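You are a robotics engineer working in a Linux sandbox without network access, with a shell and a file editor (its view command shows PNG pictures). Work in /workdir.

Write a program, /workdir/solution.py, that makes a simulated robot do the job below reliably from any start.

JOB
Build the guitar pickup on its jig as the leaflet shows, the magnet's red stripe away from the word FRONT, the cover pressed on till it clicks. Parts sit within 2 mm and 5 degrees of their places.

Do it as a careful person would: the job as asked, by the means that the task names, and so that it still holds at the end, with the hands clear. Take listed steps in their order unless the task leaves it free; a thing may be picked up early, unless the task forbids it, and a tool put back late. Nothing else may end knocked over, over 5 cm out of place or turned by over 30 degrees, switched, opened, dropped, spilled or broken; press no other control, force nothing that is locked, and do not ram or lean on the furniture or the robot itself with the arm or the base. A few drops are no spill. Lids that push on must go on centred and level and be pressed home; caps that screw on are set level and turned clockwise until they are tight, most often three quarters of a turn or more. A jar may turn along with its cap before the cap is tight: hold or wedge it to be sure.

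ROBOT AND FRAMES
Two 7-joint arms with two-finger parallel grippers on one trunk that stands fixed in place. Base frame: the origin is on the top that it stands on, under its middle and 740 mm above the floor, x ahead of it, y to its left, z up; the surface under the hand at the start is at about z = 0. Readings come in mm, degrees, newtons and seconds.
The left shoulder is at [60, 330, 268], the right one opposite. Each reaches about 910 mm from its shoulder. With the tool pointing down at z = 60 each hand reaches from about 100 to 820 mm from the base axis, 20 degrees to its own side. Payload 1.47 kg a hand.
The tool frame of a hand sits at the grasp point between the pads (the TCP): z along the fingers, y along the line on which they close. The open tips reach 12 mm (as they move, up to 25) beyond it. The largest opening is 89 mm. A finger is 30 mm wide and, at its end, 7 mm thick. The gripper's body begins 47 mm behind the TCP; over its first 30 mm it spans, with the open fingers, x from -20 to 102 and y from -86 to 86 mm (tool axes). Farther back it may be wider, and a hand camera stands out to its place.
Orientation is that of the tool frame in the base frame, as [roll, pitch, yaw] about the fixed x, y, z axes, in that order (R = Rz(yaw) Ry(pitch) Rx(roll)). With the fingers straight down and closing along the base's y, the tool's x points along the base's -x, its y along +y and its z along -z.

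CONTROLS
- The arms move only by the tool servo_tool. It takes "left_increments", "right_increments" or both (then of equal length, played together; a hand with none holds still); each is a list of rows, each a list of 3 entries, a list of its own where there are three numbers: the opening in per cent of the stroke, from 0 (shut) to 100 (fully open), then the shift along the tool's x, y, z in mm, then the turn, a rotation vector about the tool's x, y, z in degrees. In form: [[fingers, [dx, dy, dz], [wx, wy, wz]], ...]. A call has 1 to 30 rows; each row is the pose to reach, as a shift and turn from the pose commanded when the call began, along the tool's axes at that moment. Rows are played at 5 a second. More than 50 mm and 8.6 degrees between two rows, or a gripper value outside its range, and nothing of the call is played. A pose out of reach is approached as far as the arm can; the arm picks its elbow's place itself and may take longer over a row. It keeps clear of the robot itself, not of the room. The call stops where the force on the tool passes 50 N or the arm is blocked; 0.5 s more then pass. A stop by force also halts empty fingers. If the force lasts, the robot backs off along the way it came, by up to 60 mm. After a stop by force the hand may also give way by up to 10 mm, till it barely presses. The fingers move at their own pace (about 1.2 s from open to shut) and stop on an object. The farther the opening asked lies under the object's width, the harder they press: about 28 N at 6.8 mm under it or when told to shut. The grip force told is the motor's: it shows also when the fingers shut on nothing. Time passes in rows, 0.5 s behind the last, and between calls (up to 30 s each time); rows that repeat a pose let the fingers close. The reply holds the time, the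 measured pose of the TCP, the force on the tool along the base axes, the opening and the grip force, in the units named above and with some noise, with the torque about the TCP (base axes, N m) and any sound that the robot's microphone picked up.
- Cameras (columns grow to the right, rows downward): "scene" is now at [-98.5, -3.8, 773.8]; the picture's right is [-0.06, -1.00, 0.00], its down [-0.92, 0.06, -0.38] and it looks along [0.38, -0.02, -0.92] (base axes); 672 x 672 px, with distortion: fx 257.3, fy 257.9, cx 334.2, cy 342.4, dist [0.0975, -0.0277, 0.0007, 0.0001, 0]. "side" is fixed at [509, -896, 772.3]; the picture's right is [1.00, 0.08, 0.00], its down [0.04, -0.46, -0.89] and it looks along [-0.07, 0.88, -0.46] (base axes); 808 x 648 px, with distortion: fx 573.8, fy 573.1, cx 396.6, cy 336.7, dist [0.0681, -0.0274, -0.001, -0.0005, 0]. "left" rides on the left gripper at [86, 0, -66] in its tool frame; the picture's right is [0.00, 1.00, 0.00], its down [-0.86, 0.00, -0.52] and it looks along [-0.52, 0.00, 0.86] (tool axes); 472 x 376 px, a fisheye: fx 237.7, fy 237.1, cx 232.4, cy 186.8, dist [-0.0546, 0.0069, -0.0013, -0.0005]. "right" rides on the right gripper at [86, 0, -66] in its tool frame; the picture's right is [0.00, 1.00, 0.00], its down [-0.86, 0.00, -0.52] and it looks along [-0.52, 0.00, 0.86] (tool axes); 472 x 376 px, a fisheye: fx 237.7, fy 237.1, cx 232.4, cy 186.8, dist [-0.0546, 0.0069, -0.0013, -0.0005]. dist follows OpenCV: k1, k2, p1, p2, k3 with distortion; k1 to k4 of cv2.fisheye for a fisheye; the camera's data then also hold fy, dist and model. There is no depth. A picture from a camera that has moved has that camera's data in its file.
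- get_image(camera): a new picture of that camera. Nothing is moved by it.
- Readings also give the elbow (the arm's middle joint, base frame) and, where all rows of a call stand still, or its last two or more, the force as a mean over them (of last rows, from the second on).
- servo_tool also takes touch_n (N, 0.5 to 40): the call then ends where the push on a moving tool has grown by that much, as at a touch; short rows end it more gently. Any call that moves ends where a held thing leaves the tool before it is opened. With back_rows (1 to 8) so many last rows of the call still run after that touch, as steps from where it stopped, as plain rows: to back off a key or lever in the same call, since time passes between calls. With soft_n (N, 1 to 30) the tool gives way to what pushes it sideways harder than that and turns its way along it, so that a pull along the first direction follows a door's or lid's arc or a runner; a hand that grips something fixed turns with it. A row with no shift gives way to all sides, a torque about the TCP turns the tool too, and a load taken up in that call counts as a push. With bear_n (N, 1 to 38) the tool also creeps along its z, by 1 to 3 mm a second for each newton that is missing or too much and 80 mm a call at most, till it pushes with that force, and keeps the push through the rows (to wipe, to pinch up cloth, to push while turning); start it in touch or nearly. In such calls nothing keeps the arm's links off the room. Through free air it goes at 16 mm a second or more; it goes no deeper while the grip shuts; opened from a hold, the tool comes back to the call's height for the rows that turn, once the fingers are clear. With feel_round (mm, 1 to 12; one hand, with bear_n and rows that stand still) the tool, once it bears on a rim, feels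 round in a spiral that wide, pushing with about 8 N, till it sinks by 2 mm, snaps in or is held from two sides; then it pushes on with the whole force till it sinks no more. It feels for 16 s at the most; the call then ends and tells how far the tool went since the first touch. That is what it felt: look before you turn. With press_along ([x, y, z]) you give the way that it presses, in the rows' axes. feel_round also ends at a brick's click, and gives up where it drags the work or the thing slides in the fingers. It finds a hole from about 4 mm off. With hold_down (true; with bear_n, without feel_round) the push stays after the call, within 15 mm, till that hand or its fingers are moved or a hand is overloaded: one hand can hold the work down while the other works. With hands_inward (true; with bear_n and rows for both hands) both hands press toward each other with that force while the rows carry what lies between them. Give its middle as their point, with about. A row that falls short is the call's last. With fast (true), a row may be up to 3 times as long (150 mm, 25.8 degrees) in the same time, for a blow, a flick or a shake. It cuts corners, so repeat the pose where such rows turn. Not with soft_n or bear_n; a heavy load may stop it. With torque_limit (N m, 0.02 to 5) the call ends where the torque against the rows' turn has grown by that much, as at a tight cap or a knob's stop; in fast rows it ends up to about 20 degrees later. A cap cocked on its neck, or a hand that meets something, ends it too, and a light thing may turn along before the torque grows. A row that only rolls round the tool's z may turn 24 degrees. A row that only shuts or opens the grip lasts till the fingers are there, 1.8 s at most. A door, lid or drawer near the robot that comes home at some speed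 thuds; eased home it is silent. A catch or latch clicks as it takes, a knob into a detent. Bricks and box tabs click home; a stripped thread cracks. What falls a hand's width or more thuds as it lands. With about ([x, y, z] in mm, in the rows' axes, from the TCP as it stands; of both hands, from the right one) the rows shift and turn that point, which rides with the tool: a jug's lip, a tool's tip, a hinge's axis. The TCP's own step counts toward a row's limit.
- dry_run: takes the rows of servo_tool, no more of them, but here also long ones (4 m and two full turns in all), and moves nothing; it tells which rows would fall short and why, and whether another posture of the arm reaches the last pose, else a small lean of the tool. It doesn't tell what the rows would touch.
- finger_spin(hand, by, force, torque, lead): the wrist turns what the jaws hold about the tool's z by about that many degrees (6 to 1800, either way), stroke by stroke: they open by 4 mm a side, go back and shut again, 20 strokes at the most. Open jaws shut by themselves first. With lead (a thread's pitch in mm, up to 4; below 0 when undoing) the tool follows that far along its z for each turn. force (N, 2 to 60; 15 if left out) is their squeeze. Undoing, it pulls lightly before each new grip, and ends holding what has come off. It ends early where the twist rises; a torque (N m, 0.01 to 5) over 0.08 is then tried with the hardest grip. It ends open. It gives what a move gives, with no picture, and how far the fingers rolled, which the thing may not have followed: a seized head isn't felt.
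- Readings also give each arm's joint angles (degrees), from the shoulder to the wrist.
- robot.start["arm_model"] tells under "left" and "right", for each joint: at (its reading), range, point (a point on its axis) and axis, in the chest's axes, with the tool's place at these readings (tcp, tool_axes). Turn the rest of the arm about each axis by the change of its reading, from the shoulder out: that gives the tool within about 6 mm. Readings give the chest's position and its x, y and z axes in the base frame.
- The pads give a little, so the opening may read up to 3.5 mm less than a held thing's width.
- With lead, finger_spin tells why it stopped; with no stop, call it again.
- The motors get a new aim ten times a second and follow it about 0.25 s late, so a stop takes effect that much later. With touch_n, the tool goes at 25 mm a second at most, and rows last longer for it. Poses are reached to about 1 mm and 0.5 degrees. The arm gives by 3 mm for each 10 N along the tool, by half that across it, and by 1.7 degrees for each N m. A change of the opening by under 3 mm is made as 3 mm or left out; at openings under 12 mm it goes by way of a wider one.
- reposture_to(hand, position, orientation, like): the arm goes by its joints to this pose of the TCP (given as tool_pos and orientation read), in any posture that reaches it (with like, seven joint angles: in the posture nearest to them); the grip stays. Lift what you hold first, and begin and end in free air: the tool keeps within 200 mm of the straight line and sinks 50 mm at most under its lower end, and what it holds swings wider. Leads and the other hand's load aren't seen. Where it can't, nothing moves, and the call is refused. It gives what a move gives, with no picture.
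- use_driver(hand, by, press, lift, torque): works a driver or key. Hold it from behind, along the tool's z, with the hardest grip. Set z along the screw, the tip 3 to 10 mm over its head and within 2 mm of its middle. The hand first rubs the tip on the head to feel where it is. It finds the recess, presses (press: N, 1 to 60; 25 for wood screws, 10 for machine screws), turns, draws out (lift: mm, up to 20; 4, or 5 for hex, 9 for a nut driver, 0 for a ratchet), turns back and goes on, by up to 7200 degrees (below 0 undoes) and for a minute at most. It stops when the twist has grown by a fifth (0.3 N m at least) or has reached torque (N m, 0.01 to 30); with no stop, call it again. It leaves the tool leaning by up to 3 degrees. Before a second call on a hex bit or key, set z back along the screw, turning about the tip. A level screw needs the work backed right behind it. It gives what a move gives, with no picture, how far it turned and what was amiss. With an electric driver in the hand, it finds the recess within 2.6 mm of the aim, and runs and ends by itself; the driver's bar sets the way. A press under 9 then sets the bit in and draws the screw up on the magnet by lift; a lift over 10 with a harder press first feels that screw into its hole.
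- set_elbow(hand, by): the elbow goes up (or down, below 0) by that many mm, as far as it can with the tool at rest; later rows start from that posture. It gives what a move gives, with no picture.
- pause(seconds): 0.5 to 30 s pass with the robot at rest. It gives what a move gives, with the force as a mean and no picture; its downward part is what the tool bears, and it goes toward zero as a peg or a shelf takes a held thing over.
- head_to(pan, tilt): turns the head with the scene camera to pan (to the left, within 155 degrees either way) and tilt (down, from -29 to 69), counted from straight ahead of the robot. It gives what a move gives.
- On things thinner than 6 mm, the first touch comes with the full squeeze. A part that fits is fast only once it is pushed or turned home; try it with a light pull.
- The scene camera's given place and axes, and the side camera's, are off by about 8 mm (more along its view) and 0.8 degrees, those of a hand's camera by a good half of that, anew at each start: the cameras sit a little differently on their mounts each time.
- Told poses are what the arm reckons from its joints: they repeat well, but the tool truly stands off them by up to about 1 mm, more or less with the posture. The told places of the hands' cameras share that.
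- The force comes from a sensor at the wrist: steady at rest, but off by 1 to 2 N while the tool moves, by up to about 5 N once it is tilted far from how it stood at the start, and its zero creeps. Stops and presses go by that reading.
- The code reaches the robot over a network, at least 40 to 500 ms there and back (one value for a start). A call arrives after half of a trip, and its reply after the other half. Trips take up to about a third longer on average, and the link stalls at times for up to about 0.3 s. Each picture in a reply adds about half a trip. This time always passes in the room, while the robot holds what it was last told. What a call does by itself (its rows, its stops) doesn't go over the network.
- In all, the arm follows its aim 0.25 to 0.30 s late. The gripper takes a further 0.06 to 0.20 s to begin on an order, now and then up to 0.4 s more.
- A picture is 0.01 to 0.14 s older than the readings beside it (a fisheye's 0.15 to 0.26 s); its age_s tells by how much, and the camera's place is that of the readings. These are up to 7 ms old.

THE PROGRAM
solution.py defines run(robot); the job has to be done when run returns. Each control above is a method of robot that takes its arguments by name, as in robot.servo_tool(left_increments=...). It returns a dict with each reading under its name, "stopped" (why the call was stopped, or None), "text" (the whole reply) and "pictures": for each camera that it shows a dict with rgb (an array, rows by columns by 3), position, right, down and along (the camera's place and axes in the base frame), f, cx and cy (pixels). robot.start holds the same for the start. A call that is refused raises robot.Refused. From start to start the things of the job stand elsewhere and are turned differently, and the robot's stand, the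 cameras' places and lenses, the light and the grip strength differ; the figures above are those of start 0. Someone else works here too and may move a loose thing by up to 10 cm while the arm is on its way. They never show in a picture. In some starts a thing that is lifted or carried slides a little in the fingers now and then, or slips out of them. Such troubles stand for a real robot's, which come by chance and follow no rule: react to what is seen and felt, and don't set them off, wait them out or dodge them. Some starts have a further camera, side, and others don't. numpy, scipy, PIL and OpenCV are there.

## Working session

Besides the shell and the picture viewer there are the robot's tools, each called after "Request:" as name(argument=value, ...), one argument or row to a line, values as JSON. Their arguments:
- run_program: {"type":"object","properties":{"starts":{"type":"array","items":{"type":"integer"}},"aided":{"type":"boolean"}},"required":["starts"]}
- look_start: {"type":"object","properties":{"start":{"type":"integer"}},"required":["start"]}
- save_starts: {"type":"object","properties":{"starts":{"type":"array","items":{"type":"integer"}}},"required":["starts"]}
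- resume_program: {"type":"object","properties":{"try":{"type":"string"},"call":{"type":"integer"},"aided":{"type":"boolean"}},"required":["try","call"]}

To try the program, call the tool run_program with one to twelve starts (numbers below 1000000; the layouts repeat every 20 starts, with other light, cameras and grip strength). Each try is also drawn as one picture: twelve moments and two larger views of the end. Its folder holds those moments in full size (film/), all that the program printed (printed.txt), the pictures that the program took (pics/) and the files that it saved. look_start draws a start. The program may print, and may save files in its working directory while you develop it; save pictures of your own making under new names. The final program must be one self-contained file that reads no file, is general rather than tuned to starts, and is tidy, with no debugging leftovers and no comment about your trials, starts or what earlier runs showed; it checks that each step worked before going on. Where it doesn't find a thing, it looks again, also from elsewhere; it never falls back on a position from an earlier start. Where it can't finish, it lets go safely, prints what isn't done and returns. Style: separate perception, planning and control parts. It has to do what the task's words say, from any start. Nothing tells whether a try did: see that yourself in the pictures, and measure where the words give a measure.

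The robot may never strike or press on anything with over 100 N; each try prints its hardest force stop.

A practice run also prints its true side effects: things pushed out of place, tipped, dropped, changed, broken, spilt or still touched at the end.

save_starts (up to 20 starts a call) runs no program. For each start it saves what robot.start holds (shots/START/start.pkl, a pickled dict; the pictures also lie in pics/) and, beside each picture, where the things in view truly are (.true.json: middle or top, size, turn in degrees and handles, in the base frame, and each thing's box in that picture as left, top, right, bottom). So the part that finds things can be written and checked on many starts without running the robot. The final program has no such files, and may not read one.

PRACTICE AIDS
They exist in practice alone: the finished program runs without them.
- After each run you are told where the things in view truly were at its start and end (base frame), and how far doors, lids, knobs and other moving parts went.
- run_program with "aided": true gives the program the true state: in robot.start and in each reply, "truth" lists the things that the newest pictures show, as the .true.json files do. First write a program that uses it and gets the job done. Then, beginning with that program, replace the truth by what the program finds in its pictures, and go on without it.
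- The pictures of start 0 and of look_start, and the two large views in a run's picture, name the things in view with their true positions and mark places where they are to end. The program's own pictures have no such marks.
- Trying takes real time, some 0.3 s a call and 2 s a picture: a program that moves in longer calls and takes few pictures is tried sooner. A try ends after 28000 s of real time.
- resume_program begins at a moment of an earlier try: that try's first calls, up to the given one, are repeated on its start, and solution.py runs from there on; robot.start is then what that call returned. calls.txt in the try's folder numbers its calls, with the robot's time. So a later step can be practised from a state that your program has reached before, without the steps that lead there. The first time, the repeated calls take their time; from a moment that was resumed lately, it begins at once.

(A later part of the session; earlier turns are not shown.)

View /workdir/v/a.png

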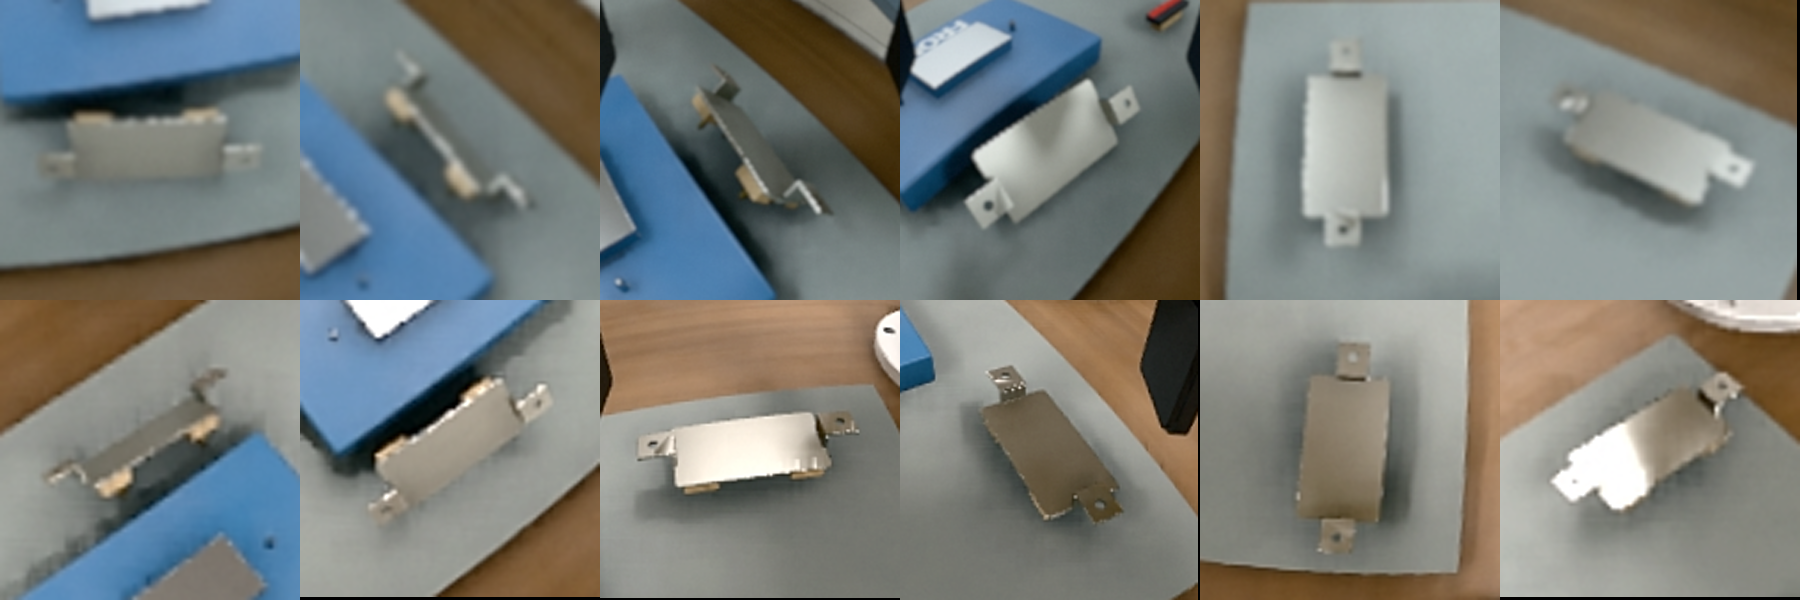

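```bash
cd /workdir/dev && ls -la && wc -l p*.py && cat build.sh
```

```text
total 1264
drwxr-xr-x 4 agent agent   4096 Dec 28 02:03 .
drwxr-xr-x 8 agent agent   4096 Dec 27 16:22 ..
-rw-r--r-- 1 agent agent   4927 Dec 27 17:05 ba.py
-rwxr-xr-x 1 agent agent    208 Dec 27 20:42 build.sh
-rw-r--r-- 1 agent agent   1339 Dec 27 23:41 c109.pkl
-rw-r--r-- 1 agent agent 180151 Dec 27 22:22 c20.pkl
-rw-r--r-- 1 agent agent    598 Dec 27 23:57 c_a.txt
-rw-r--r-- 1 agent agent  13238 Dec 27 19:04 cal.pkl
-rw-r--r-- 1 agent agent    627 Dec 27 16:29 cal4.pkl
-rw-r--r-- 1 agent agent    685 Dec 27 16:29 cal4b.pkl
-rw-r--r-- 1 agent agent  51382 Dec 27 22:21 cases18.pkl
-rw-r--r-- 1 agent agent 292618 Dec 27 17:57 colours.pkl
-rw-r--r-- 1 agent agent   1684 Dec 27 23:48 cov.py
-rw-r--r-- 1 agent agent   1256 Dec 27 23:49 cov_baseplate.pkl
-rw-r--r-- 1 agent agent   1490 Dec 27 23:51 cov_black.pkl
-rw-r--r-- 1 agent agent   1214 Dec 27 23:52 cov_cover.pkl
-rw-r--r-- 1 agent agent   1490 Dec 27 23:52 cov_cream.pkl
-rw-r--r-- 1 agent agent   4804 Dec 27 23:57 cov_magnet.pkl
-rw-r--r-- 1 agent agent   4804 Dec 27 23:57 cov_magnet_old.pkl
-rw-r--r-- 1 agent agent   2691 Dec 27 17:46 d1.py
-rw-r--r-- 1 agent agent   1274 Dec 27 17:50 d2.py
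-rw-r--r-- 1 agent agent   5343 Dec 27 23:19 d3.py
-rw-r--r-- 1 agent agent   1552 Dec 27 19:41 d4.py
-rw-r--r-- 1 agent agent    771 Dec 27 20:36 d5.py
-rw-r--r-- 1 agent agent  10632 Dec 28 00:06 d6.py
-rw-r--r-- 1 agent agent    889 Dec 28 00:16 d7.py
-rw-r--r-- 1 agent agent    626 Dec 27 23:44 d_a.txt
-rw-r--r-- 1 agent agent   2140 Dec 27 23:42 drops.py
-rw-r--r-- 1 agent agent   8122 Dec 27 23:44 drops_baseplate.pkl
-rw-r--r-- 1 agent agent   9722 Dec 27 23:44 drops_black.pkl
-rw-r--r-- 1 agent agent   8122 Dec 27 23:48 drops_cover.pkl
-rw-r--r-- 1 agent agent   9722 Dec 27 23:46 drops_cream.pkl
-rw-r--r-- 1 agent agent  32122 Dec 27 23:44 drops_magnet.pkl
-rw-r--r-- 1 agent agent    966 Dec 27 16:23 e1.py
-rw-r--r-- 1 agent agent   1159 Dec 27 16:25 e2.py
-rw-r--r-- 1 agent agent   1523 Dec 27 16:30 e3.py
-rw-r--r-- 1 agent agent   1319 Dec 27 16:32 e4.py
-rw-r--r-- 1 agent agent   2553 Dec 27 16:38 e5.py
-rw-r--r-- 1 agent agent   3591 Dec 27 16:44 e6.py
-rw-r--r-- 1 agent agent   4562 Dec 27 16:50 e7.py
-rw-r--r-- 1 agent agent   2963 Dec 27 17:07 e8.py
-rw-r--r-- 1 agent agent   3451 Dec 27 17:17 e9.py
-rw-r--r-- 1 agent agent  85568 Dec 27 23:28 final_v1.py
-rw-r--r-- 1 agent agent    970 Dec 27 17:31 fk.py
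-rw-r--r-- 1 agent agent   1458 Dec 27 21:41 lg.py
-rw-r--r-- 1 agent agent   2784 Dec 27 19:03 lib.py
-rw-r--r-- 1 agent agent   2230 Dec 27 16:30 lib0.py
-rw-r--r-- 1 agent agent    760 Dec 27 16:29 m1.py
-rw-r--r-- 1 agent agent   1121 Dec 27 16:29 m2.py
-rw-r--r-- 1 agent agent   3580 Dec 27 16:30 m3.py
-rw-r--r-- 1 agent agent   1734 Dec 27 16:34 m4.py
-rw-r--r-- 1 agent agent   1234 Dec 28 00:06 mkres.py
-rw-r--r-- 1 agent agent    898 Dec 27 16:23 mont.py
drwxr-xr-x 2 agent agent   4096 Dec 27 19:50 old2
drwxr-xr-x 2 agent agent   4096 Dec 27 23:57 old3
-rw-r--r-- 1 agent agent   7178 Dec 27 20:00 p1_geometry.py
-rw-r--r-- 1 agent agent   9049 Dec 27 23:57 p2_models.py
-rw-r--r-- 1 agent agent   9100 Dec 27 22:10 p3_vision.py
-rw-r--r-- 1 agent agent  22215 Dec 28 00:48 p3b_search.py
-rw-r--r-- 1 agent agent  15592 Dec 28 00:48 p4_planning.py
-rw-r--r-- 1 agent agent  23206 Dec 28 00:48 p5_control.py
-rw-r--r-- 1 agent agent  15927 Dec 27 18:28 poses.pkl
-rw-r--r-- 1 agent agent   1231 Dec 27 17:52 q1.py
-rw-r--r-- 1 agent agent   3445 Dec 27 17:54 q2.py
-rw-r--r-- 1 agent agent   1332 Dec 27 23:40 rb.py
-rw-r--r-- 1 agent agent  24486 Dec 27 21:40 rows13.pkl
-rw-r--r-- 1 agent agent    588 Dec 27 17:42 s1.py
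-rw-r--r-- 1 agent agent   1224 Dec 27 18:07 s10.py
-rw-r--r-- 1 agent agent   1339 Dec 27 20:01 s11.py
-rw-r--r-- 1 agent agent   1015 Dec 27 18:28 s12.py
-rw-r--r-- 1 agent agent    458 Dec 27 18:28 s13.py
-rw-r--r-- 1 agent agent    606 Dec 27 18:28 s14.py
-rw-r--r-- 1 agent agent    833 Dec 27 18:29 s15.py
-rw-r--r-- 1 agent agent    586 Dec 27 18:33 s16.py
-rw-r--r-- 1 agent agent    996 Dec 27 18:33 s17.py
-rw-r--r-- 1 agent agent    815 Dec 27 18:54 s18.py
-rw-r--r-- 1 agent agent   1037 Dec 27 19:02 s19.py
-rw-r--r-- 1 agent agent    379 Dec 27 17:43 s2.py
-rw-r--r-- 1 agent agent    609 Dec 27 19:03 s20.py
-rw-r--r-- 1 agent agent   1018 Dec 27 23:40 s21.py
-rw-r--r-- 1 agent agent    703 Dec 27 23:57 s22.py
-rw-r--r-- 1 agent agent   1168 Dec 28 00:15 s23.py
-rw-r--r-- 1 agent agent    255 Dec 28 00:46 s24.py
-rw-r--r-- 1 agent agent   1160 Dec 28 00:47 s25.py
-rw-r--r-- 1 agent agent    977 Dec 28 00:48 s26.py
-rw-r--r-- 1 agent agent    348 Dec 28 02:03 s27.py
-rw-r--r-- 1 agent agent    209 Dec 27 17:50 s3.py
-rw-r--r-- 1 agent agent   1030 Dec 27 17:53 s4.py
-rw-r--r-- 1 agent agent   1134 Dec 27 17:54 s5.py
-rw-r--r-- 1 agent agent    408 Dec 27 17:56 s6.py
-rw-r--r-- 1 agent agent   2792 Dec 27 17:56 s7.py
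-rw-r--r-- 1 agent agent    746 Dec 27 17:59 s8.py
-rw-r--r-- 1 agent agent   1520 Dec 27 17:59 s9.py
-rw-r--r-- 1 agent agent   1482 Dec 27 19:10 sm.py
-rw-r--r-- 1 agent agent    701 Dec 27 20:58 sx.py
-rw-r--r-- 1 agent agent    236 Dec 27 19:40 t1.py
-rw-r--r-- 1 agent agent    508 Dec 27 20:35 t10.py
-rw-r--r-- 1 agent agent    415 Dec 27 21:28 t11.py
-rw-r--r-- 1 agent agent    352 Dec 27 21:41 t12.py
-rw-r--r-- 1 agent agent   2059 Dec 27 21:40 t13.py
-rw-r--r-- 1 agent agent    974 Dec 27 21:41 t14.py
-rw-r--r-- 1 agent agent    433 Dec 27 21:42 t15.py
-rw-r--r-- 1 agent agent    453 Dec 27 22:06 t16.py
-rw-r--r-- 1 agent agent   1665 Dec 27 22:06 t17.py
-rw-r--r-- 1 agent agent   1205 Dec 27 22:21 t18.py
-rw-r--r-- 1 agent agent    945 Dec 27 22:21 t19.py
-rw-r--r-- 1 agent agent    859 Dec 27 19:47 t2.py
-rw-r--r-- 1 agent agent    757 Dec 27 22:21 t20.py
-rw-r--r-- 1 agent agent    644 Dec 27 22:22 t21.py
-rw-r--r-- 1 agent agent    536 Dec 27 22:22 t22.py
-rw-r--r-- 1 agent agent   1003 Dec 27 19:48 t3.py
-rw-r--r-- 1 agent agent   1751 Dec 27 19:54 t4.py
-rw-r--r-- 1 agent agent   1888 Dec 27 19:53 t5.py
-rw-r--r-- 1 agent agent   1428 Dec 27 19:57 t6.py
-rw-r--r-- 1 agent agent    842 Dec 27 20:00 t7.py
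-rw-r--r-- 1 agent agent   1331 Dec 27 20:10 t8.py
-rw-r--r-- 1 agent agent    942 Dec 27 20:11 t9.py
-rw-r--r-- 1 agent agent   6986 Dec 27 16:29 vis.py
-rw-r--r-- 1 agent agent   4446 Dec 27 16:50 x_hand.py
  186 p1_geometry.py
  204 p2_models.py
  190 p3_vision.py
  434 p3b_search.py
  293 p4_planning.py
  503 p5_control.py
 1810 total
#!/bin/bash
cd /workdir/dev; cat p1_geometry.py p2_models.py p3_vision.py p3b_search.py p4_planning.py p5_control.py $@ > ../solution.py; python -c "import ast;ast.parse(open('/workdir/solution.py').read())"
```

```bash
cd /workdir/dev && cat p1_geometry.py p2_models.py
```

```text
"""Builds a guitar pickup on its jig: baseplate, magnet, two bobbins and the cover.

The parts are found and measured by fitting their shapes to the edges in the pictures of the hand
cameras, which are calibrated on the jig. Lengths are in mm and angles in degrees; a pose is a 4 x 4 matrix.
"""
import itertools
import math
from dataclasses import dataclass, field, replace
from functools import cached_property

import cv2
import numpy as np
from numpy.linalg import inv, norm
from scipy.spatial.transform import Rotation


class Trouble(Exception):
    """A step did not go as planned."""


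# ======================================================================================== geometry

def frame(rotation, position):
    pose = np.eye(4)
    pose[:3, :3], pose[:3, 3] = rotation, position
    return pose


def twist(x=0.0, y=0.0, z=0.0, rx=0.0, ry=0.0, rz=0.0):
    """The pose with this shift and this rotation vector."""
    return frame(cv2.Rodrigues(np.radians([float(rx), ry, rz]))[0], [x, y, z])


def untwist(pose):
    return np.r_[pose[:3, 3], Rotation.from_matrix(pose[:3, :3]).as_rotvec(degrees=True)]


def apply(pose, points):
    """The points carried by a pose, or by each of a stack of poses."""
    return points @ pose[..., :3, :3].swapaxes(-1, -2) + (pose[:3, 3] if pose.ndim == 2 else pose[:, None, :3, 3])


def wrap(angle):
    return (angle + 180.0) % 360.0 - 180.0


def heading(pose):
    return math.degrees(math.atan2(pose[1, 0], pose[0, 0]))


def roll(pose):
    return math.degrees(math.atan2(pose[2, 1], pose[2, 2]))


def tilt(pose):
    """The angle between a pose's z axis and straight up."""
    return math.degrees(math.acos(np.clip(pose[2, 2], -1, 1)))


def angle_between(a, b):
    return math.degrees(math.atan2(norm(np.cross(a, b)), a @ b))


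def gap(a, b):
    """Distance and angle between two poses."""
    change = untwist(inv(a) @ b)
    return norm(change[:3]), norm(change[3:])


def pointing_down(x, y, z, yaw):
    """The tool pose with the fingers straight down and the camera standing out towards yaw."""
    return twist(x, y, z, rz=yaw) @ twist(rx=180)


def corners(boxes):
    """The corner points of boxes that are each given by their lowest and highest corner."""
    return np.array([point for box in np.reshape(boxes, (-1, 2, 3)) for point in itertools.product(*box.T)])


def level_grid(x, y, z):
    return np.stack(np.broadcast_arrays(x[:, None], y, float(z)), -1)


def rectangle(length, width, x=0.0, y=0.0):
    return np.array([[-1, -1], [1, -1], [1, 1], [-1, 1]]) * [length / 2, width / 2] + [x, y]


def rounded(length, width, radius, steps, x=0.0, y=0.0):
    centres = rectangle(length - 2 * radius, width - 2 * radius, x, y)
    angles = np.radians(180 + 90 * np.arange(4)[:, None] + np.linspace(0, 90, steps + 1))
    outline = (centres[:, None] + radius * np.stack([np.cos(angles), np.sin(angles)], -1)).reshape(-1, 2)
    return outline[norm(outline - np.roll(outline, 1, 0), axis=1) > 1e-6]


def circle(radius, x, y):
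    return rounded(2 * radius, 2 * radius, radius, 2, x, y)


class Shape:
    """A rigid thing made of upright convex prisms, with sample points along its edges and on its colours."""

    UP = np.array([0.0, 0.0, 1.0])

    def __init__(self, spacing=1.2):
        self.spacing = spacing
        self.solids, self.boxes, self.patches = [], np.zeros((0, 2, 3)), {}
        self.points, self.tangents = np.zeros((0, 3)), np.zeros((0, 3))
        self.faces, self.crease = np.zeros((0, 2, 3)), np.zeros(0, bool)

    @property
    def bounds(self):
        return np.array([self.boxes[:, 0].min(0), self.boxes[:, 1].max(0)])

    @property
    def middle(self):
        return self.bounds.mean(0)

    @cached_property
    def surface(self):
        return np.vstack([self.points[::3], *(patch[:, 0] for patch in self.patches.values())])

    def paint(self, colour, xs, ys, zs, face):
        """Notes the colour at a grid of points on a face."""
        patch = np.array([[point, face] for point in itertools.product(xs, ys, zs)], float)
        self.patches[colour] = np.vstack([self.patches.get(colour, patch[:0]), patch])

    def edge(self, start, end, faces, crease):
        """Adds an edge between two faces; unless it is a crease it only shows as an outline."""
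        length = norm(end - start)
        count = max(1, round(length / self.spacing))
        along = (np.arange(count)[:, None] + 0.5) / count
        self.points = np.vstack([self.points, start + along * (end - start)])
        self.tangents = np.vstack([self.tangents, np.tile((end - start) / length, (count, 1))])
        self.faces = np.vstack([self.faces, np.tile(faces, (count, 1, 1))])
        self.crease = np.r_[self.crease, [crease] * count]

    @staticmethod
    def outward(outline):
        step = np.roll(outline, -1, 0) - outline
        return np.c_[step[:, 1], -step[:, 0], np.zeros(len(step))] / norm(step, axis=1)[:, None]

    def rim(self, outline, z, face, crease=False, sides=None):
        sides = self.outward(outline) if sides is None else np.broadcast_to(sides, (len(outline), 3))
        for start, end, side in zip(outline, np.roll(outline, -1, 0), sides):
            self.edge(np.r_[start, z], np.r_[end, z], [face, side], crease)

    def mark(self, outline, z, face=UP):
        self.rim(outline, z, face, True, face)

    def solid(self, outline, low, high):
        sides = self.outward(outline)
        self.solids.append((np.vstack([sides, self.UP, -self.UP]), np.r_[(sides[:, :2] * outline).sum(1), high, -low]))
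        self.boxes = np.vstack([self.boxes, [[[*outline.min(0), low], [*outline.max(0), high]]]])

    def prism(self, outline, low, high, crease=False):
        self.solid(outline, low, high)
        self.rim(outline, high, self.UP, crease)
        self.rim(outline, low, -self.UP, crease)
        if high - low > 3:
            self.uprights(outline, low, high)

    def uprights(self, outline, low, high):
        sides = self.outward(outline)
        for corner, before, after in zip(outline, np.roll(sides, 1, 0), sides):
            self.edge(np.r_[corner, low + 0.7], np.r_[corner, high - 0.7], [before, after], False)

    def holds(self, point, margin):
        """Whether a point, given in the shape's own frame, lies within a margin of it."""
        return any((normals @ point < offsets + margin).all() for normals, offsets in self.solids)

    def hides(self, points, eye):
        """Which of the points this shape hides from the eye; all in the shape's own frame."""
        hidden = np.zeros(len(points), bool)
        for normals, offsets in self.solids:
            rate = (eye - points) @ normals.T
            cross = (offsets - 0.08 - points @ normals.T) / np.where(rate == 0, 1e-9, rate)
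            hidden |= np.where(rate < 0, cross, 0).max(1) < np.where(rate >= 0, cross, 1).min(1)
        return hidden

    def showing(self, eye):
        """Which edge points show from the eye."""
        facing = ((eye - self.points)[:, None] * self.faces).sum(2) > 0
        shown = np.where(self.crease, facing.any(1), facing[:, 0] != facing[:, 1])
        shown[shown] = ~self.hides(self.points[shown], eye)
        return shown


# ======================================================================================== the things
# Each frame has x along the thing, z up and its origin under the middle. The jig's FRONT is at its -y.

BOARD_TOP = 9.0
MAGNET_REST = twist(-140, 45, BOARD_TOP + 8)
JIG_BODY, JIG_PAD = 18.0, 26.0
PLATE_TOP, SPACER_TOP, PIN_TOP = 9.3, 14.2, 21.4
PIN_X, PIN_Y = 19.2, 7.9
BOBBIN_TOP = 10.6
LEAFLET_SLOPE = 33.0
FULL_OPENING = 88.9
CAMERA = np.array([86.0, 0.0, -66.0])
SIGNS = (-1, 1)
UP = Shape.UP
ALONG = (-20, -10, 0, 10, 20)

# Mean and spread of log green, log red/green and log green/blue, with the grey board as the unit.
COLOURS = {
    "wood": ((0.10, 0.22, 0.31), (0.42, 0.05, 0.13)),
    "red": ((-0.95, 1.40, 0.25), (0.45, 0.35, 0.35)),
    "black": ((-1.70, 0.00, 0.00), (0.70, 0.20, 0.30)),
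    "ferrite": ((-1.25, -0.01, -0.09), (0.55, 0.10, 0.12)),
    "copper": ((-1.30, 0.85, 1.20), (0.80, 0.25, 0.60)),
    "cream": ((0.38, 0.11, 0.21), (0.40, 0.05, 0.09)),
    "gold": ((-0.40, 0.27, 1.75), (0.60, 0.12, 0.50)),
}


def board_shape():
    shape = Shape(6.0)
    shape.solid(rectangle(420, 220), 0, BOARD_TOP)
    shape.solid(rectangle(36, 8, *MAGNET_REST[:2, 3]), BOARD_TOP, MAGNET_REST[2, 3])
    shape.mark(rectangle(420, 220), BOARD_TOP)
    return shape


def jig_shape():
    shape = Shape(2.5)
    shape.prism(rectangle(129.4, 79.2), 0.25, JIG_BODY - 1.1, crease=True)
    shape.solid(rectangle(48, 26.2), JIG_BODY - 1.1, JIG_PAD - 0.6)
    shape.rim(rectangle(48, 26.2), JIG_PAD - 0.6, UP, crease=True)
    shape.boxes[:, 1, 2] = JIG_BODY, JIG_PAD
    return shape


def leaflet_shape(width):
    shape = Shape()
    shape.solid(rectangle(width + 30, 40, 0, 14), -20, 320)
    return shape


def baseplate_shape():
    shape = Shape()
    shape.prism(rounded(59.9, 31.9, 2.5, 2), 8, PLATE_TOP)
    for end in SIGNS:
        shape.prism(rectangle(13, 12, 35.95 * end), 0, 1.2)
        shape.solid(rectangle(1.2, 12, 29.4 * end), 0, PLATE_TOP)
        shape.solid(rectangle(1.6, 10, 26.6 * end), PLATE_TOP, PLATE_TOP + 3)
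        for side in SIGNS:
            shape.prism(rectangle(13.05, 8.8, 20.5 * end, 10.2 * side), PLATE_TOP, SPACER_TOP, crease=True)
            shape.prism(circle(1.1, PIN_X * end, PIN_Y * side), SPACER_TOP, PIN_TOP - 1.4)
            shape.paint("wood", (16 * end, 24 * end), (8 * side, 12 * side), [SPACER_TOP], UP)
            shape.paint("wood", (17 * end, 24 * end), [14.6 * side], [SPACER_TOP - 2.2], (0, side, 0))
    return shape


def magnet_shape():
    shape = Shape()
    shape.prism(rectangle(49.7, 10.3), 0.1, 4.6)
    shape.edge(np.array([-23.7, 0.5, 4.6]), np.array([23.7, 0.5, 4.6]), [UP, UP], True)
    shape.paint("red", ALONG, [2.8], [4.6], UP)
    shape.paint("ferrite", ALONG, [-2.6], [4.6], UP)
    shape.paint("ferrite", ALONG, (-2.6, 2.6), [0.1], -UP)
    for side in SIGNS:
        shape.paint("ferrite", ALONG, [5.15 * side], [2.2], (0, side, 0))
    return shape


def bobbin_shape(colour):
    shape = Shape()
    flange, coil = rounded(58, 15.1, 7.55, 6), rounded(56.2, 13.3, 6.65, 6)
    shape.prism(flange, 0, 1.3)
    shape.prism(coil, 1.3, BOBBIN_TOP - 1)
    shape.prism(flange, BOBBIN_TOP - 1, BOBBIN_TOP)
    for pole in range(6):
        shape.mark(circle(2.4, 9.6 * (pole - 2.5), 0), BOBBIN_TOP + 0.4)
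    shape.paint(colour, ALONG, (-4.8, 4.8), [BOBBIN_TOP], UP)
    shape.paint(colour, ALONG, (-4.8, 4.8), [0], -UP)
    for side in SIGNS:
        shape.paint("copper", ALONG, [6.65 * side], [5.4], (0, side, 0))
    return shape


def cover_shape():
    shape = Shape(1.5)
    outside, inside, window = rounded(63.6, 35.6, 3.3, 3), rounded(61.1, 32.9, 2, 2), rounded(55.2, 26.3, 3, 3)
    shape.rim(outside, 18.3, UP)
    shape.rim(outside, 0.2, -UP)
    shape.uprights(outside, 0, 18.5)
    shape.rim(window, 18.75, UP, True, -Shape.outward(window))
    shape.rim(inside, 0, -UP, False, -Shape.outward(inside))
    for side in SIGNS:
        shape.solid(rectangle(59, 1.2, 0, 17.1 * side), 0.3, 18.3)
        shape.solid(rectangle(1, 31, 31.2 * side, 0), 0.3, 18.3)
        shape.solid(rectangle(59, 4.4, 0, 15.4 * side), 17.6, 18.3)
        shape.solid(rectangle(4, 31, 29.6 * side, 0), 17.6, 18.3)
        shape.paint("gold", ALONG, [15.4 * side], [18.7], UP)
        shape.paint("gold", ALONG, [17.8 * side], (5, 13), (0, side, 0))
        shape.paint("gold", [31.8 * side], (-8, 8), (5, 13), (side, 0, 0))
    return shape


def tip_reach(opening):
    """How far the finger tips lie beyond the TCP; they swing on an arc as they close."""
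    return math.sqrt(52.0 ** 2 - (opening / 2 - 10) ** 2) - 26.5


def hand_boxes(opening):
    """The hand as boxes (low corner, high corner) in the tool frame."""
    tip, pad = tip_reach(opening), opening / 2
    boxes = [((-26, -58, -80), (26, 58, -47)), ((-39, -58, -125), (39, 58, -80)), ((-45, -45, -290), (45, 45, -125)),
             ((-63, -20, -122), (-39, 20, -78)), ((66, -17, -100), (103, 17, -55)), ((39, -7, -125), (70, 7, -85))]
    finger = [((-15, pad, tip - 44), (15, pad + 7, tip)), ((-9, pad + 7, tip - 44), (9, pad + 15, tip - 10)),
              ((-15, pad, -47), (15, pad + 26, tip - 40)), ((-9, pad, -85), (9, max(62, pad + 42), -42))]
    for (x0, y0, z0), (x1, y1, z1) in finger:
        boxes += [((x0, y0, z0), (x1, y1, z1)), ((x0, -y1, z0), (x1, -y0, z1))]
    return np.array(boxes, float)


def hand_shape(opening, margin=1.0):
    """What of the hand can hide things from its own camera."""
    shape = Shape()
    for low, high in hand_boxes(opening):
        if high[0] < 40:
            shape.solid(rectangle(*(high - low + 2 * margin)[:2], *(high + low)[:2] / 2), low[2], high[2] + margin)
    return shape


@dataclass
class Grip:
    """A way to pinch a part, at a height and a place along it; sense turns the closing line from the part's y."""
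    sense: np.ndarray
    width: float
    height: float
    depths: tuple
    shifts: tuple = (0, -6, 6, -12, 12)
    place: float = 0.0

    def tool(self, flip, depth, shift, lean=0.0):
        """The tool in the part's frame, with the tips depth past the pinch and shifted along the pads."""
        pinch = twist(self.place, 0, self.height) @ self.sense @ twist(ry=lean)
        return pinch @ pointing_down(shift, 0, tip_reach(self.width) - depth, flip)

    def at(self, *places):
        return [replace(self, place=place) for place in places]


@dataclass(eq=False)
class Part:
    """A part with its seat on the baseplate (that of the baseplate is on the jig).

    It meets its guides entry above the seat, and has passed their tips when it is less than slack above it.
    It sits right if it is seen within the tolerance (shift and turn) of its seat.
    """
    name: str
    shape: Shape
    seat: np.ndarray
    entry: float
    slack: float
    fitting_grips: list
    other_grips: list
    turns: tuple = (0, 180)
    tolerance: tuple = (1.9, 1.9, 2.4, 9, 2.5, 3.5)


BOARD, JIG = board_shape(), jig_shape()
ACROSS, ENDWISE, FACEWISE = twist(), twist(rz=90), twist(rx=90)
BOBBIN_GRIPS = [Grip(ACROSS, 15.1, 5.3, (3.5, 2)), Grip(ENDWISE, 58, 5.3, (3, 0), (0, -10, 10, -13, 13)),
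                *Grip(ACROSS, 15.1, 5.3, (3.5, 2)).at(-9, 9, -18, 18),
                *Grip(FACEWISE, 11.4, 5.7, (3.5, 0, -2.5)).at(0, -9, 9, -18, 18)]
BASEPLATE = Part("baseplate", baseplate_shape(), twist(z=JIG_BODY), 9, 2.5,
                 [Grip(ACROSS, 31.9, 8.6, (4.6, 3))],
                 [Grip(ENDWISE, 60, 8.6, (4.6, 3)), *Grip(ACROSS, 31.9, 8.6, (4.6, 3)).at(-18, 18),
                  *Grip(ACROSS, 30.5, 12.5, (2.5, 1)).at(-22, 22), Grip(ENDWISE, 84.9, 0.6, (4, 2))])
MAGNET = Part("magnet", magnet_shape(), twist(z=PLATE_TOP), 12.5, 4.65,
              [Grip(ACROSS, 10.3, 2.4, (1.2,), (0,))],
              [Grip(ACROSS, 10.3, 2.4, (3, 1.2, 0.4)), Grip(ENDWISE, 49.7, 2.4, (3, 1.2), (0, -6, 6, -12, 12, -14, 14)),
               *Grip(ACROSS, 10.3, 2.4, (3, 1.2, 0.4)).at(-9, 9, -16, 16, -22, 22),
               *Grip(FACEWISE, 4.8, 2.4, (3, 0, -2)).at(0, -9, 9, -18, 18)],
              (0,), (1.8, 1.5, 1.3, 9, 2.1, 3))
BLACK = Part("black bobbin", bobbin_shape("black"), twist(0, -PIN_Y, SPACER_TOP), 7.5, 3.5,
             [Grip(ENDWISE, 58, 5.3, (3, 1, -1), (0, -4, 4, -7, 7))], BOBBIN_GRIPS)
CREAM = Part("cream bobbin", bobbin_shape("cream"), twist(0, PIN_Y, SPACER_TOP), 11, 3.5,
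             [Grip(ENDWISE, 58, 5.3, (3, 1, -1), (5, -5, 8, -8))], BOBBIN_GRIPS)
COVER = Part("cover", cover_shape(), twist(z=7.9), 17.5, 3.5,
             [Grip(ACROSS, 35.6, 12, (5, 2), (0, -6, 6)), Grip(ENDWISE, 63.6, 12, (5, 2), (0,))],
             [*Grip(ACROSS, 35.6, 12, (5, 0)).at(0, -18, 18), Grip(ENDWISE, 63.6, 12, (5, 0)),
              *Grip(FACEWISE, 18.7, 9.3, (0, -8)).at(0, -18, 18)])
PARTS = (BASEPLATE, MAGNET, BLACK, CREAM, COVER)

MAST = np.array([[(-100, -25, 0), (52, 25, 55)], [(-100, -43, 0), (44, 43, 55)], [(-100, -51, 0), (25, 51, 55)],
                 [(-100, -28, 55), (78, 28, 100)], [(-100, -22, 100), (30, 22, 700)]], float)
TABLE = np.array([[(-500, -900, -100), (900, 900, 0)]], float)
```

```bash
cd /workdir/dev && cat p3_vision.py
```

```text
# ======================================================================================== perception

@dataclass
class Eye:
    """What the calibration finds for a hand: its camera's pose on the tool, the arm's offset and the look of grey."""
    mount: np.ndarray
    shift: np.ndarray = field(default_factory=twist)
    grey: np.ndarray = field(default_factory=lambda: np.full(3, 130.0))


def camera_pose(picture):
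    axes = np.column_stack([picture["right"], picture["down"], picture["along"]])
    return frame(Rotation.from_matrix(axes).as_matrix(), picture["position"])


class View:
    """One picture of a hand's fisheye camera, with the told pose of the tool and its opening at that time."""

    def __init__(self, picture, eye, told, opening):
        self.image = picture["rgb"].astype(np.float32)
        self.focal = np.array([picture["f"], picture.get("fy", picture["f"])])
        self.centre = np.array([picture["cx"], picture["cy"]])
        self.lens = [*picture["dist"][3::-1], 1.0]
        self.eye, self.told, self.hand = eye, told, hand_shape(opening)

    @property
    def tool(self):
        return self.eye.shift @ self.told

    @property
    def camera(self):
        return self.tool @ self.eye.mount

    def balance(self, grey):
        """Takes this colour as the camera's grey from now on."""
        self.eye.grey = grey
        vars(self).pop("tones", None)

    @property
    def shades(self):
        return np.sqrt(self.image / self.eye.grey).astype(np.float32)

    @cached_property
    def tones(self):
        logs = np.log(self.image / self.eye.grey + 0.04).astype(np.float32)
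        return np.dstack([logs[..., 1], logs[..., 0] - logs[..., 1], logs[..., 1] - logs[..., 2]])

    @cached_property
    def tints(self):
        """For each colour, how like it each pixel is."""
        return {name: np.exp(-0.5 * (((self.tones - mean) / spread) ** 2).sum(2)).astype(np.float32)
                for name, (mean, spread) in COLOURS.items()}

    @cached_property
    def ridges(self):
        """Edge strength times the cosine and sine of twice the edge's direction, at three blurs."""
        soft = cv2.GaussianBlur(260 * self.shades, None, 0.6)
        dx, dy = cv2.Sobel(soft, -1, 1, 0, scale=1 / 8), cv2.Sobel(soft, -1, 0, 1, scale=1 / 8)
        doubled = np.dstack([(dx * dx - dy * dy).sum(2), 2 * (dx * dy).sum(2)])
        doubled /= norm(doubled, axis=2, keepdims=True) + 200
        zoom = 1.6 if self.camera[2, 3] < 185 else 1.0
        return [cv2.GaussianBlur(doubled, None, blur) for blur in (0.7, 1.2 * zoom, 2 * zoom)]

    def pixels(self, points):
        """Pixels of points given in the camera's frame."""
        radius = np.hypot(points[..., 0], points[..., 1]) + 1e-9
        ray = np.minimum(np.arctan2(radius, points[..., 2]), 1.5)
        bent = ray * np.polyval(self.lens, ray * ray)
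        return points[..., :2] * (bent / radius)[..., None] * self.focal + self.centre

    def project(self, points):
        return self.pixels(apply(inv(self.camera), points))

    def facing(self, pose):
        """The cosine of the angle under which the camera looks at a pose's top."""
        eye = apply(inv(pose), self.camera[:3, 3])
        return eye[2] / norm(eye)

    def sample(self, pixels, image=None):
        pixels = np.atleast_3d(pixels.T).T.astype(np.float32)
        return cv2.remap(self.image if image is None else image, pixels[..., 0], pixels[..., 1], cv2.INTER_CUBIC)

    def sees(self, points, others=()):
        """Which points lie in the picture, hidden neither by the hand nor by the other (shape, pose) pairs."""
        pixels = self.project(points)
        seen = (pixels > 4).all(1) & (pixels < np.array(self.image.shape[1::-1]) - 5).all(1)
        seen &= norm(pixels - self.centre, axis=1) < 0.97 * self.focal[0]
        for shape, pose in [*others, (self.hand, self.tool)]:
            seen[seen] = ~shape.hides(apply(inv(pose), points[seen]), apply(inv(pose), self.camera[:3, 3]))
        return seen

    def ground(self, image, grid, others=()):
        """An image of this view laid out on a grid of points, and where it shows."""
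        seen = self.sees(grid.reshape(-1, 3), others).reshape(grid.shape[:2])
        return self.sample(self.project(grid), image), seen

    def outline(self, shape, pose, others=()):
        """The shape's edge points that show: their indices, pixels and normals in the picture."""
        index = np.flatnonzero(shape.showing(apply(inv(pose), self.camera[:3, 3])))
        index = index[self.sees(apply(pose, shape.points[index]), others)]
        pixels = self.project(apply(pose, shape.points[index]))
        along = self.project(apply(pose, shape.points[index] + 0.1 * shape.tangents[index])) - pixels
        return index, pixels, along[:, ::-1] * [-1, 1] / (norm(along, axis=1)[:, None] + 1e-9)

    def edges(self, shape, pose, reach, others=()):
        """Looks up to reach pixels across each showing edge point for the picture's edge."""
        index, pixels, normals = self.outline(shape, pose, others)
        if not len(index):
            return Edges(index, pixels, normals, np.zeros(0), np.zeros(0))
        steps = np.arange(-reach - 1, reach + 1.01, 0.5)
        across = pixels[:, None] + steps[:, None] * normals[:, None]
        along = (normals[:, ::-1] * [1, -1])[:, None]
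        profile = sum(self.sample(across + side * along) for side in (-1, 0, 1)) / 3
        slope = norm(profile[:, 2:] - profile[:, :-2], axis=2)
        before, here, after, steps = slope[:, :-2], slope[:, 1:-1], slope[:, 2:], steps[2:-2]
        merit = np.where((here >= before) & (here > after) & (here > 6), np.sqrt(here), 0)
        merit = merit * np.exp(-(steps / reach) ** 2)
        best = np.arange(len(index)), merit.argmax(1)
        bend = np.minimum(before[best] - 2 * here[best] + after[best], -1e-6)
        offset = steps[best[1]] + np.clip(0.25 * (before[best] - after[best]) / bend, -0.25, 0.25)
        weight = np.where(merit[best] > 0, np.minimum(here[best] / 25, 1), 0)
        return Edges(index, pixels + offset[:, None] * normals, normals, offset, weight)


@dataclass
class Edges:
    """Edges found in a picture for the points of a shape."""
    index: np.ndarray
    pixels: np.ndarray
    normals: np.ndarray
    offset: np.ndarray
    weight: np.ndarray

    def misfit(self, view, shape, in_camera):
        return ((view.pixels(apply(in_camera, shape.points[self.index])) - self.pixels) * self.normals).sum(1)


def solve(misfit, weight, guess, spread, reach):
    """Robust least squares for parameters that are expected within spread of zero."""
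    prior = np.asarray(spread, float) ** -2
    for _ in range(3):
        error = misfit(guess)
        slope = np.stack([(misfit(guess + 0.01 * unit) - error) / 0.01 for unit in np.eye(len(guess))], 1)
        trusted = slope * (weight / (1 + (error / max(reach / 4, 0.45)) ** 2))[:, None]
        guess = guess - np.linalg.solve(trusted.T @ slope + np.diag(prior), trusted.T @ error + prior * guess)
    return guess


def refine(shape, pose, views, spread, reaches=(4, 3, 2, 2, 1.5), others=(), axes=None):
    """The pose near the given one at which the shape's edges best match those in the views.

    The spread tells how far it may shift and turn along its own axes, or along those of another pose.
    """
    pivot = pose if axes is None else frame(axes[:3, :3], apply(pose, shape.middle))
    local, change = inv(pivot) @ pose, np.zeros(6)
    for reach in reaches:
        found = [view.edges(shape, pivot @ twist(*change) @ local, reach, others) for view in views]
        in_cameras = [inv(view.camera) @ pivot for view in views]

        def misfit(trial):
            moved = twist(*trial) @ local
            return np.concatenate([e.misfit(v, shape, c @ moved) for e, v, c in zip(found, views, in_cameras)])

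        change = solve(misfit, np.concatenate([e.weight for e in found]), change, spread, reach)
    return pivot @ twist(*change) @ local


def agreement(shape, pose, view, others=()):
    """The share of the shape's showing edge points that lie on an edge of the picture."""
    found = view.edges(shape, pose, 2.5, others)
    return float(((abs(found.offset) < 0.9) & (found.weight > 0)).sum() / max(len(found.index), 30))


def calibrate(shape, pose, views):
    """Finds how the camera sits on its mount, and the told pose of a shape that lies at a known height."""
    spread = [20, 20, 0.01, 0.3, 0.3, 5] + [8, 8, 12, 1, 1, 1]
    eye, change = views[0].eye, np.zeros(12)
    nominal = eye.mount
    for reach in (14, 12, 9, 7, 5, 4, 3, 2, 2, 1.5):
        found = [view.edges(shape, pose @ twist(*change[:6]), reach) for view in views]

        def misfit(trial):
            moved, mount = pose @ twist(*trial[:6]), nominal @ twist(*trial[6:])
            return np.concatenate([e.misfit(v, shape, inv(v.told @ mount) @ moved) for e, v in zip(found, views)])

        change = solve(misfit, np.concatenate([e.weight for e in found]), change, spread, reach)
        eye.mount = nominal @ twist(*change[6:])
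    return pose @ twist(*change[:6])
```

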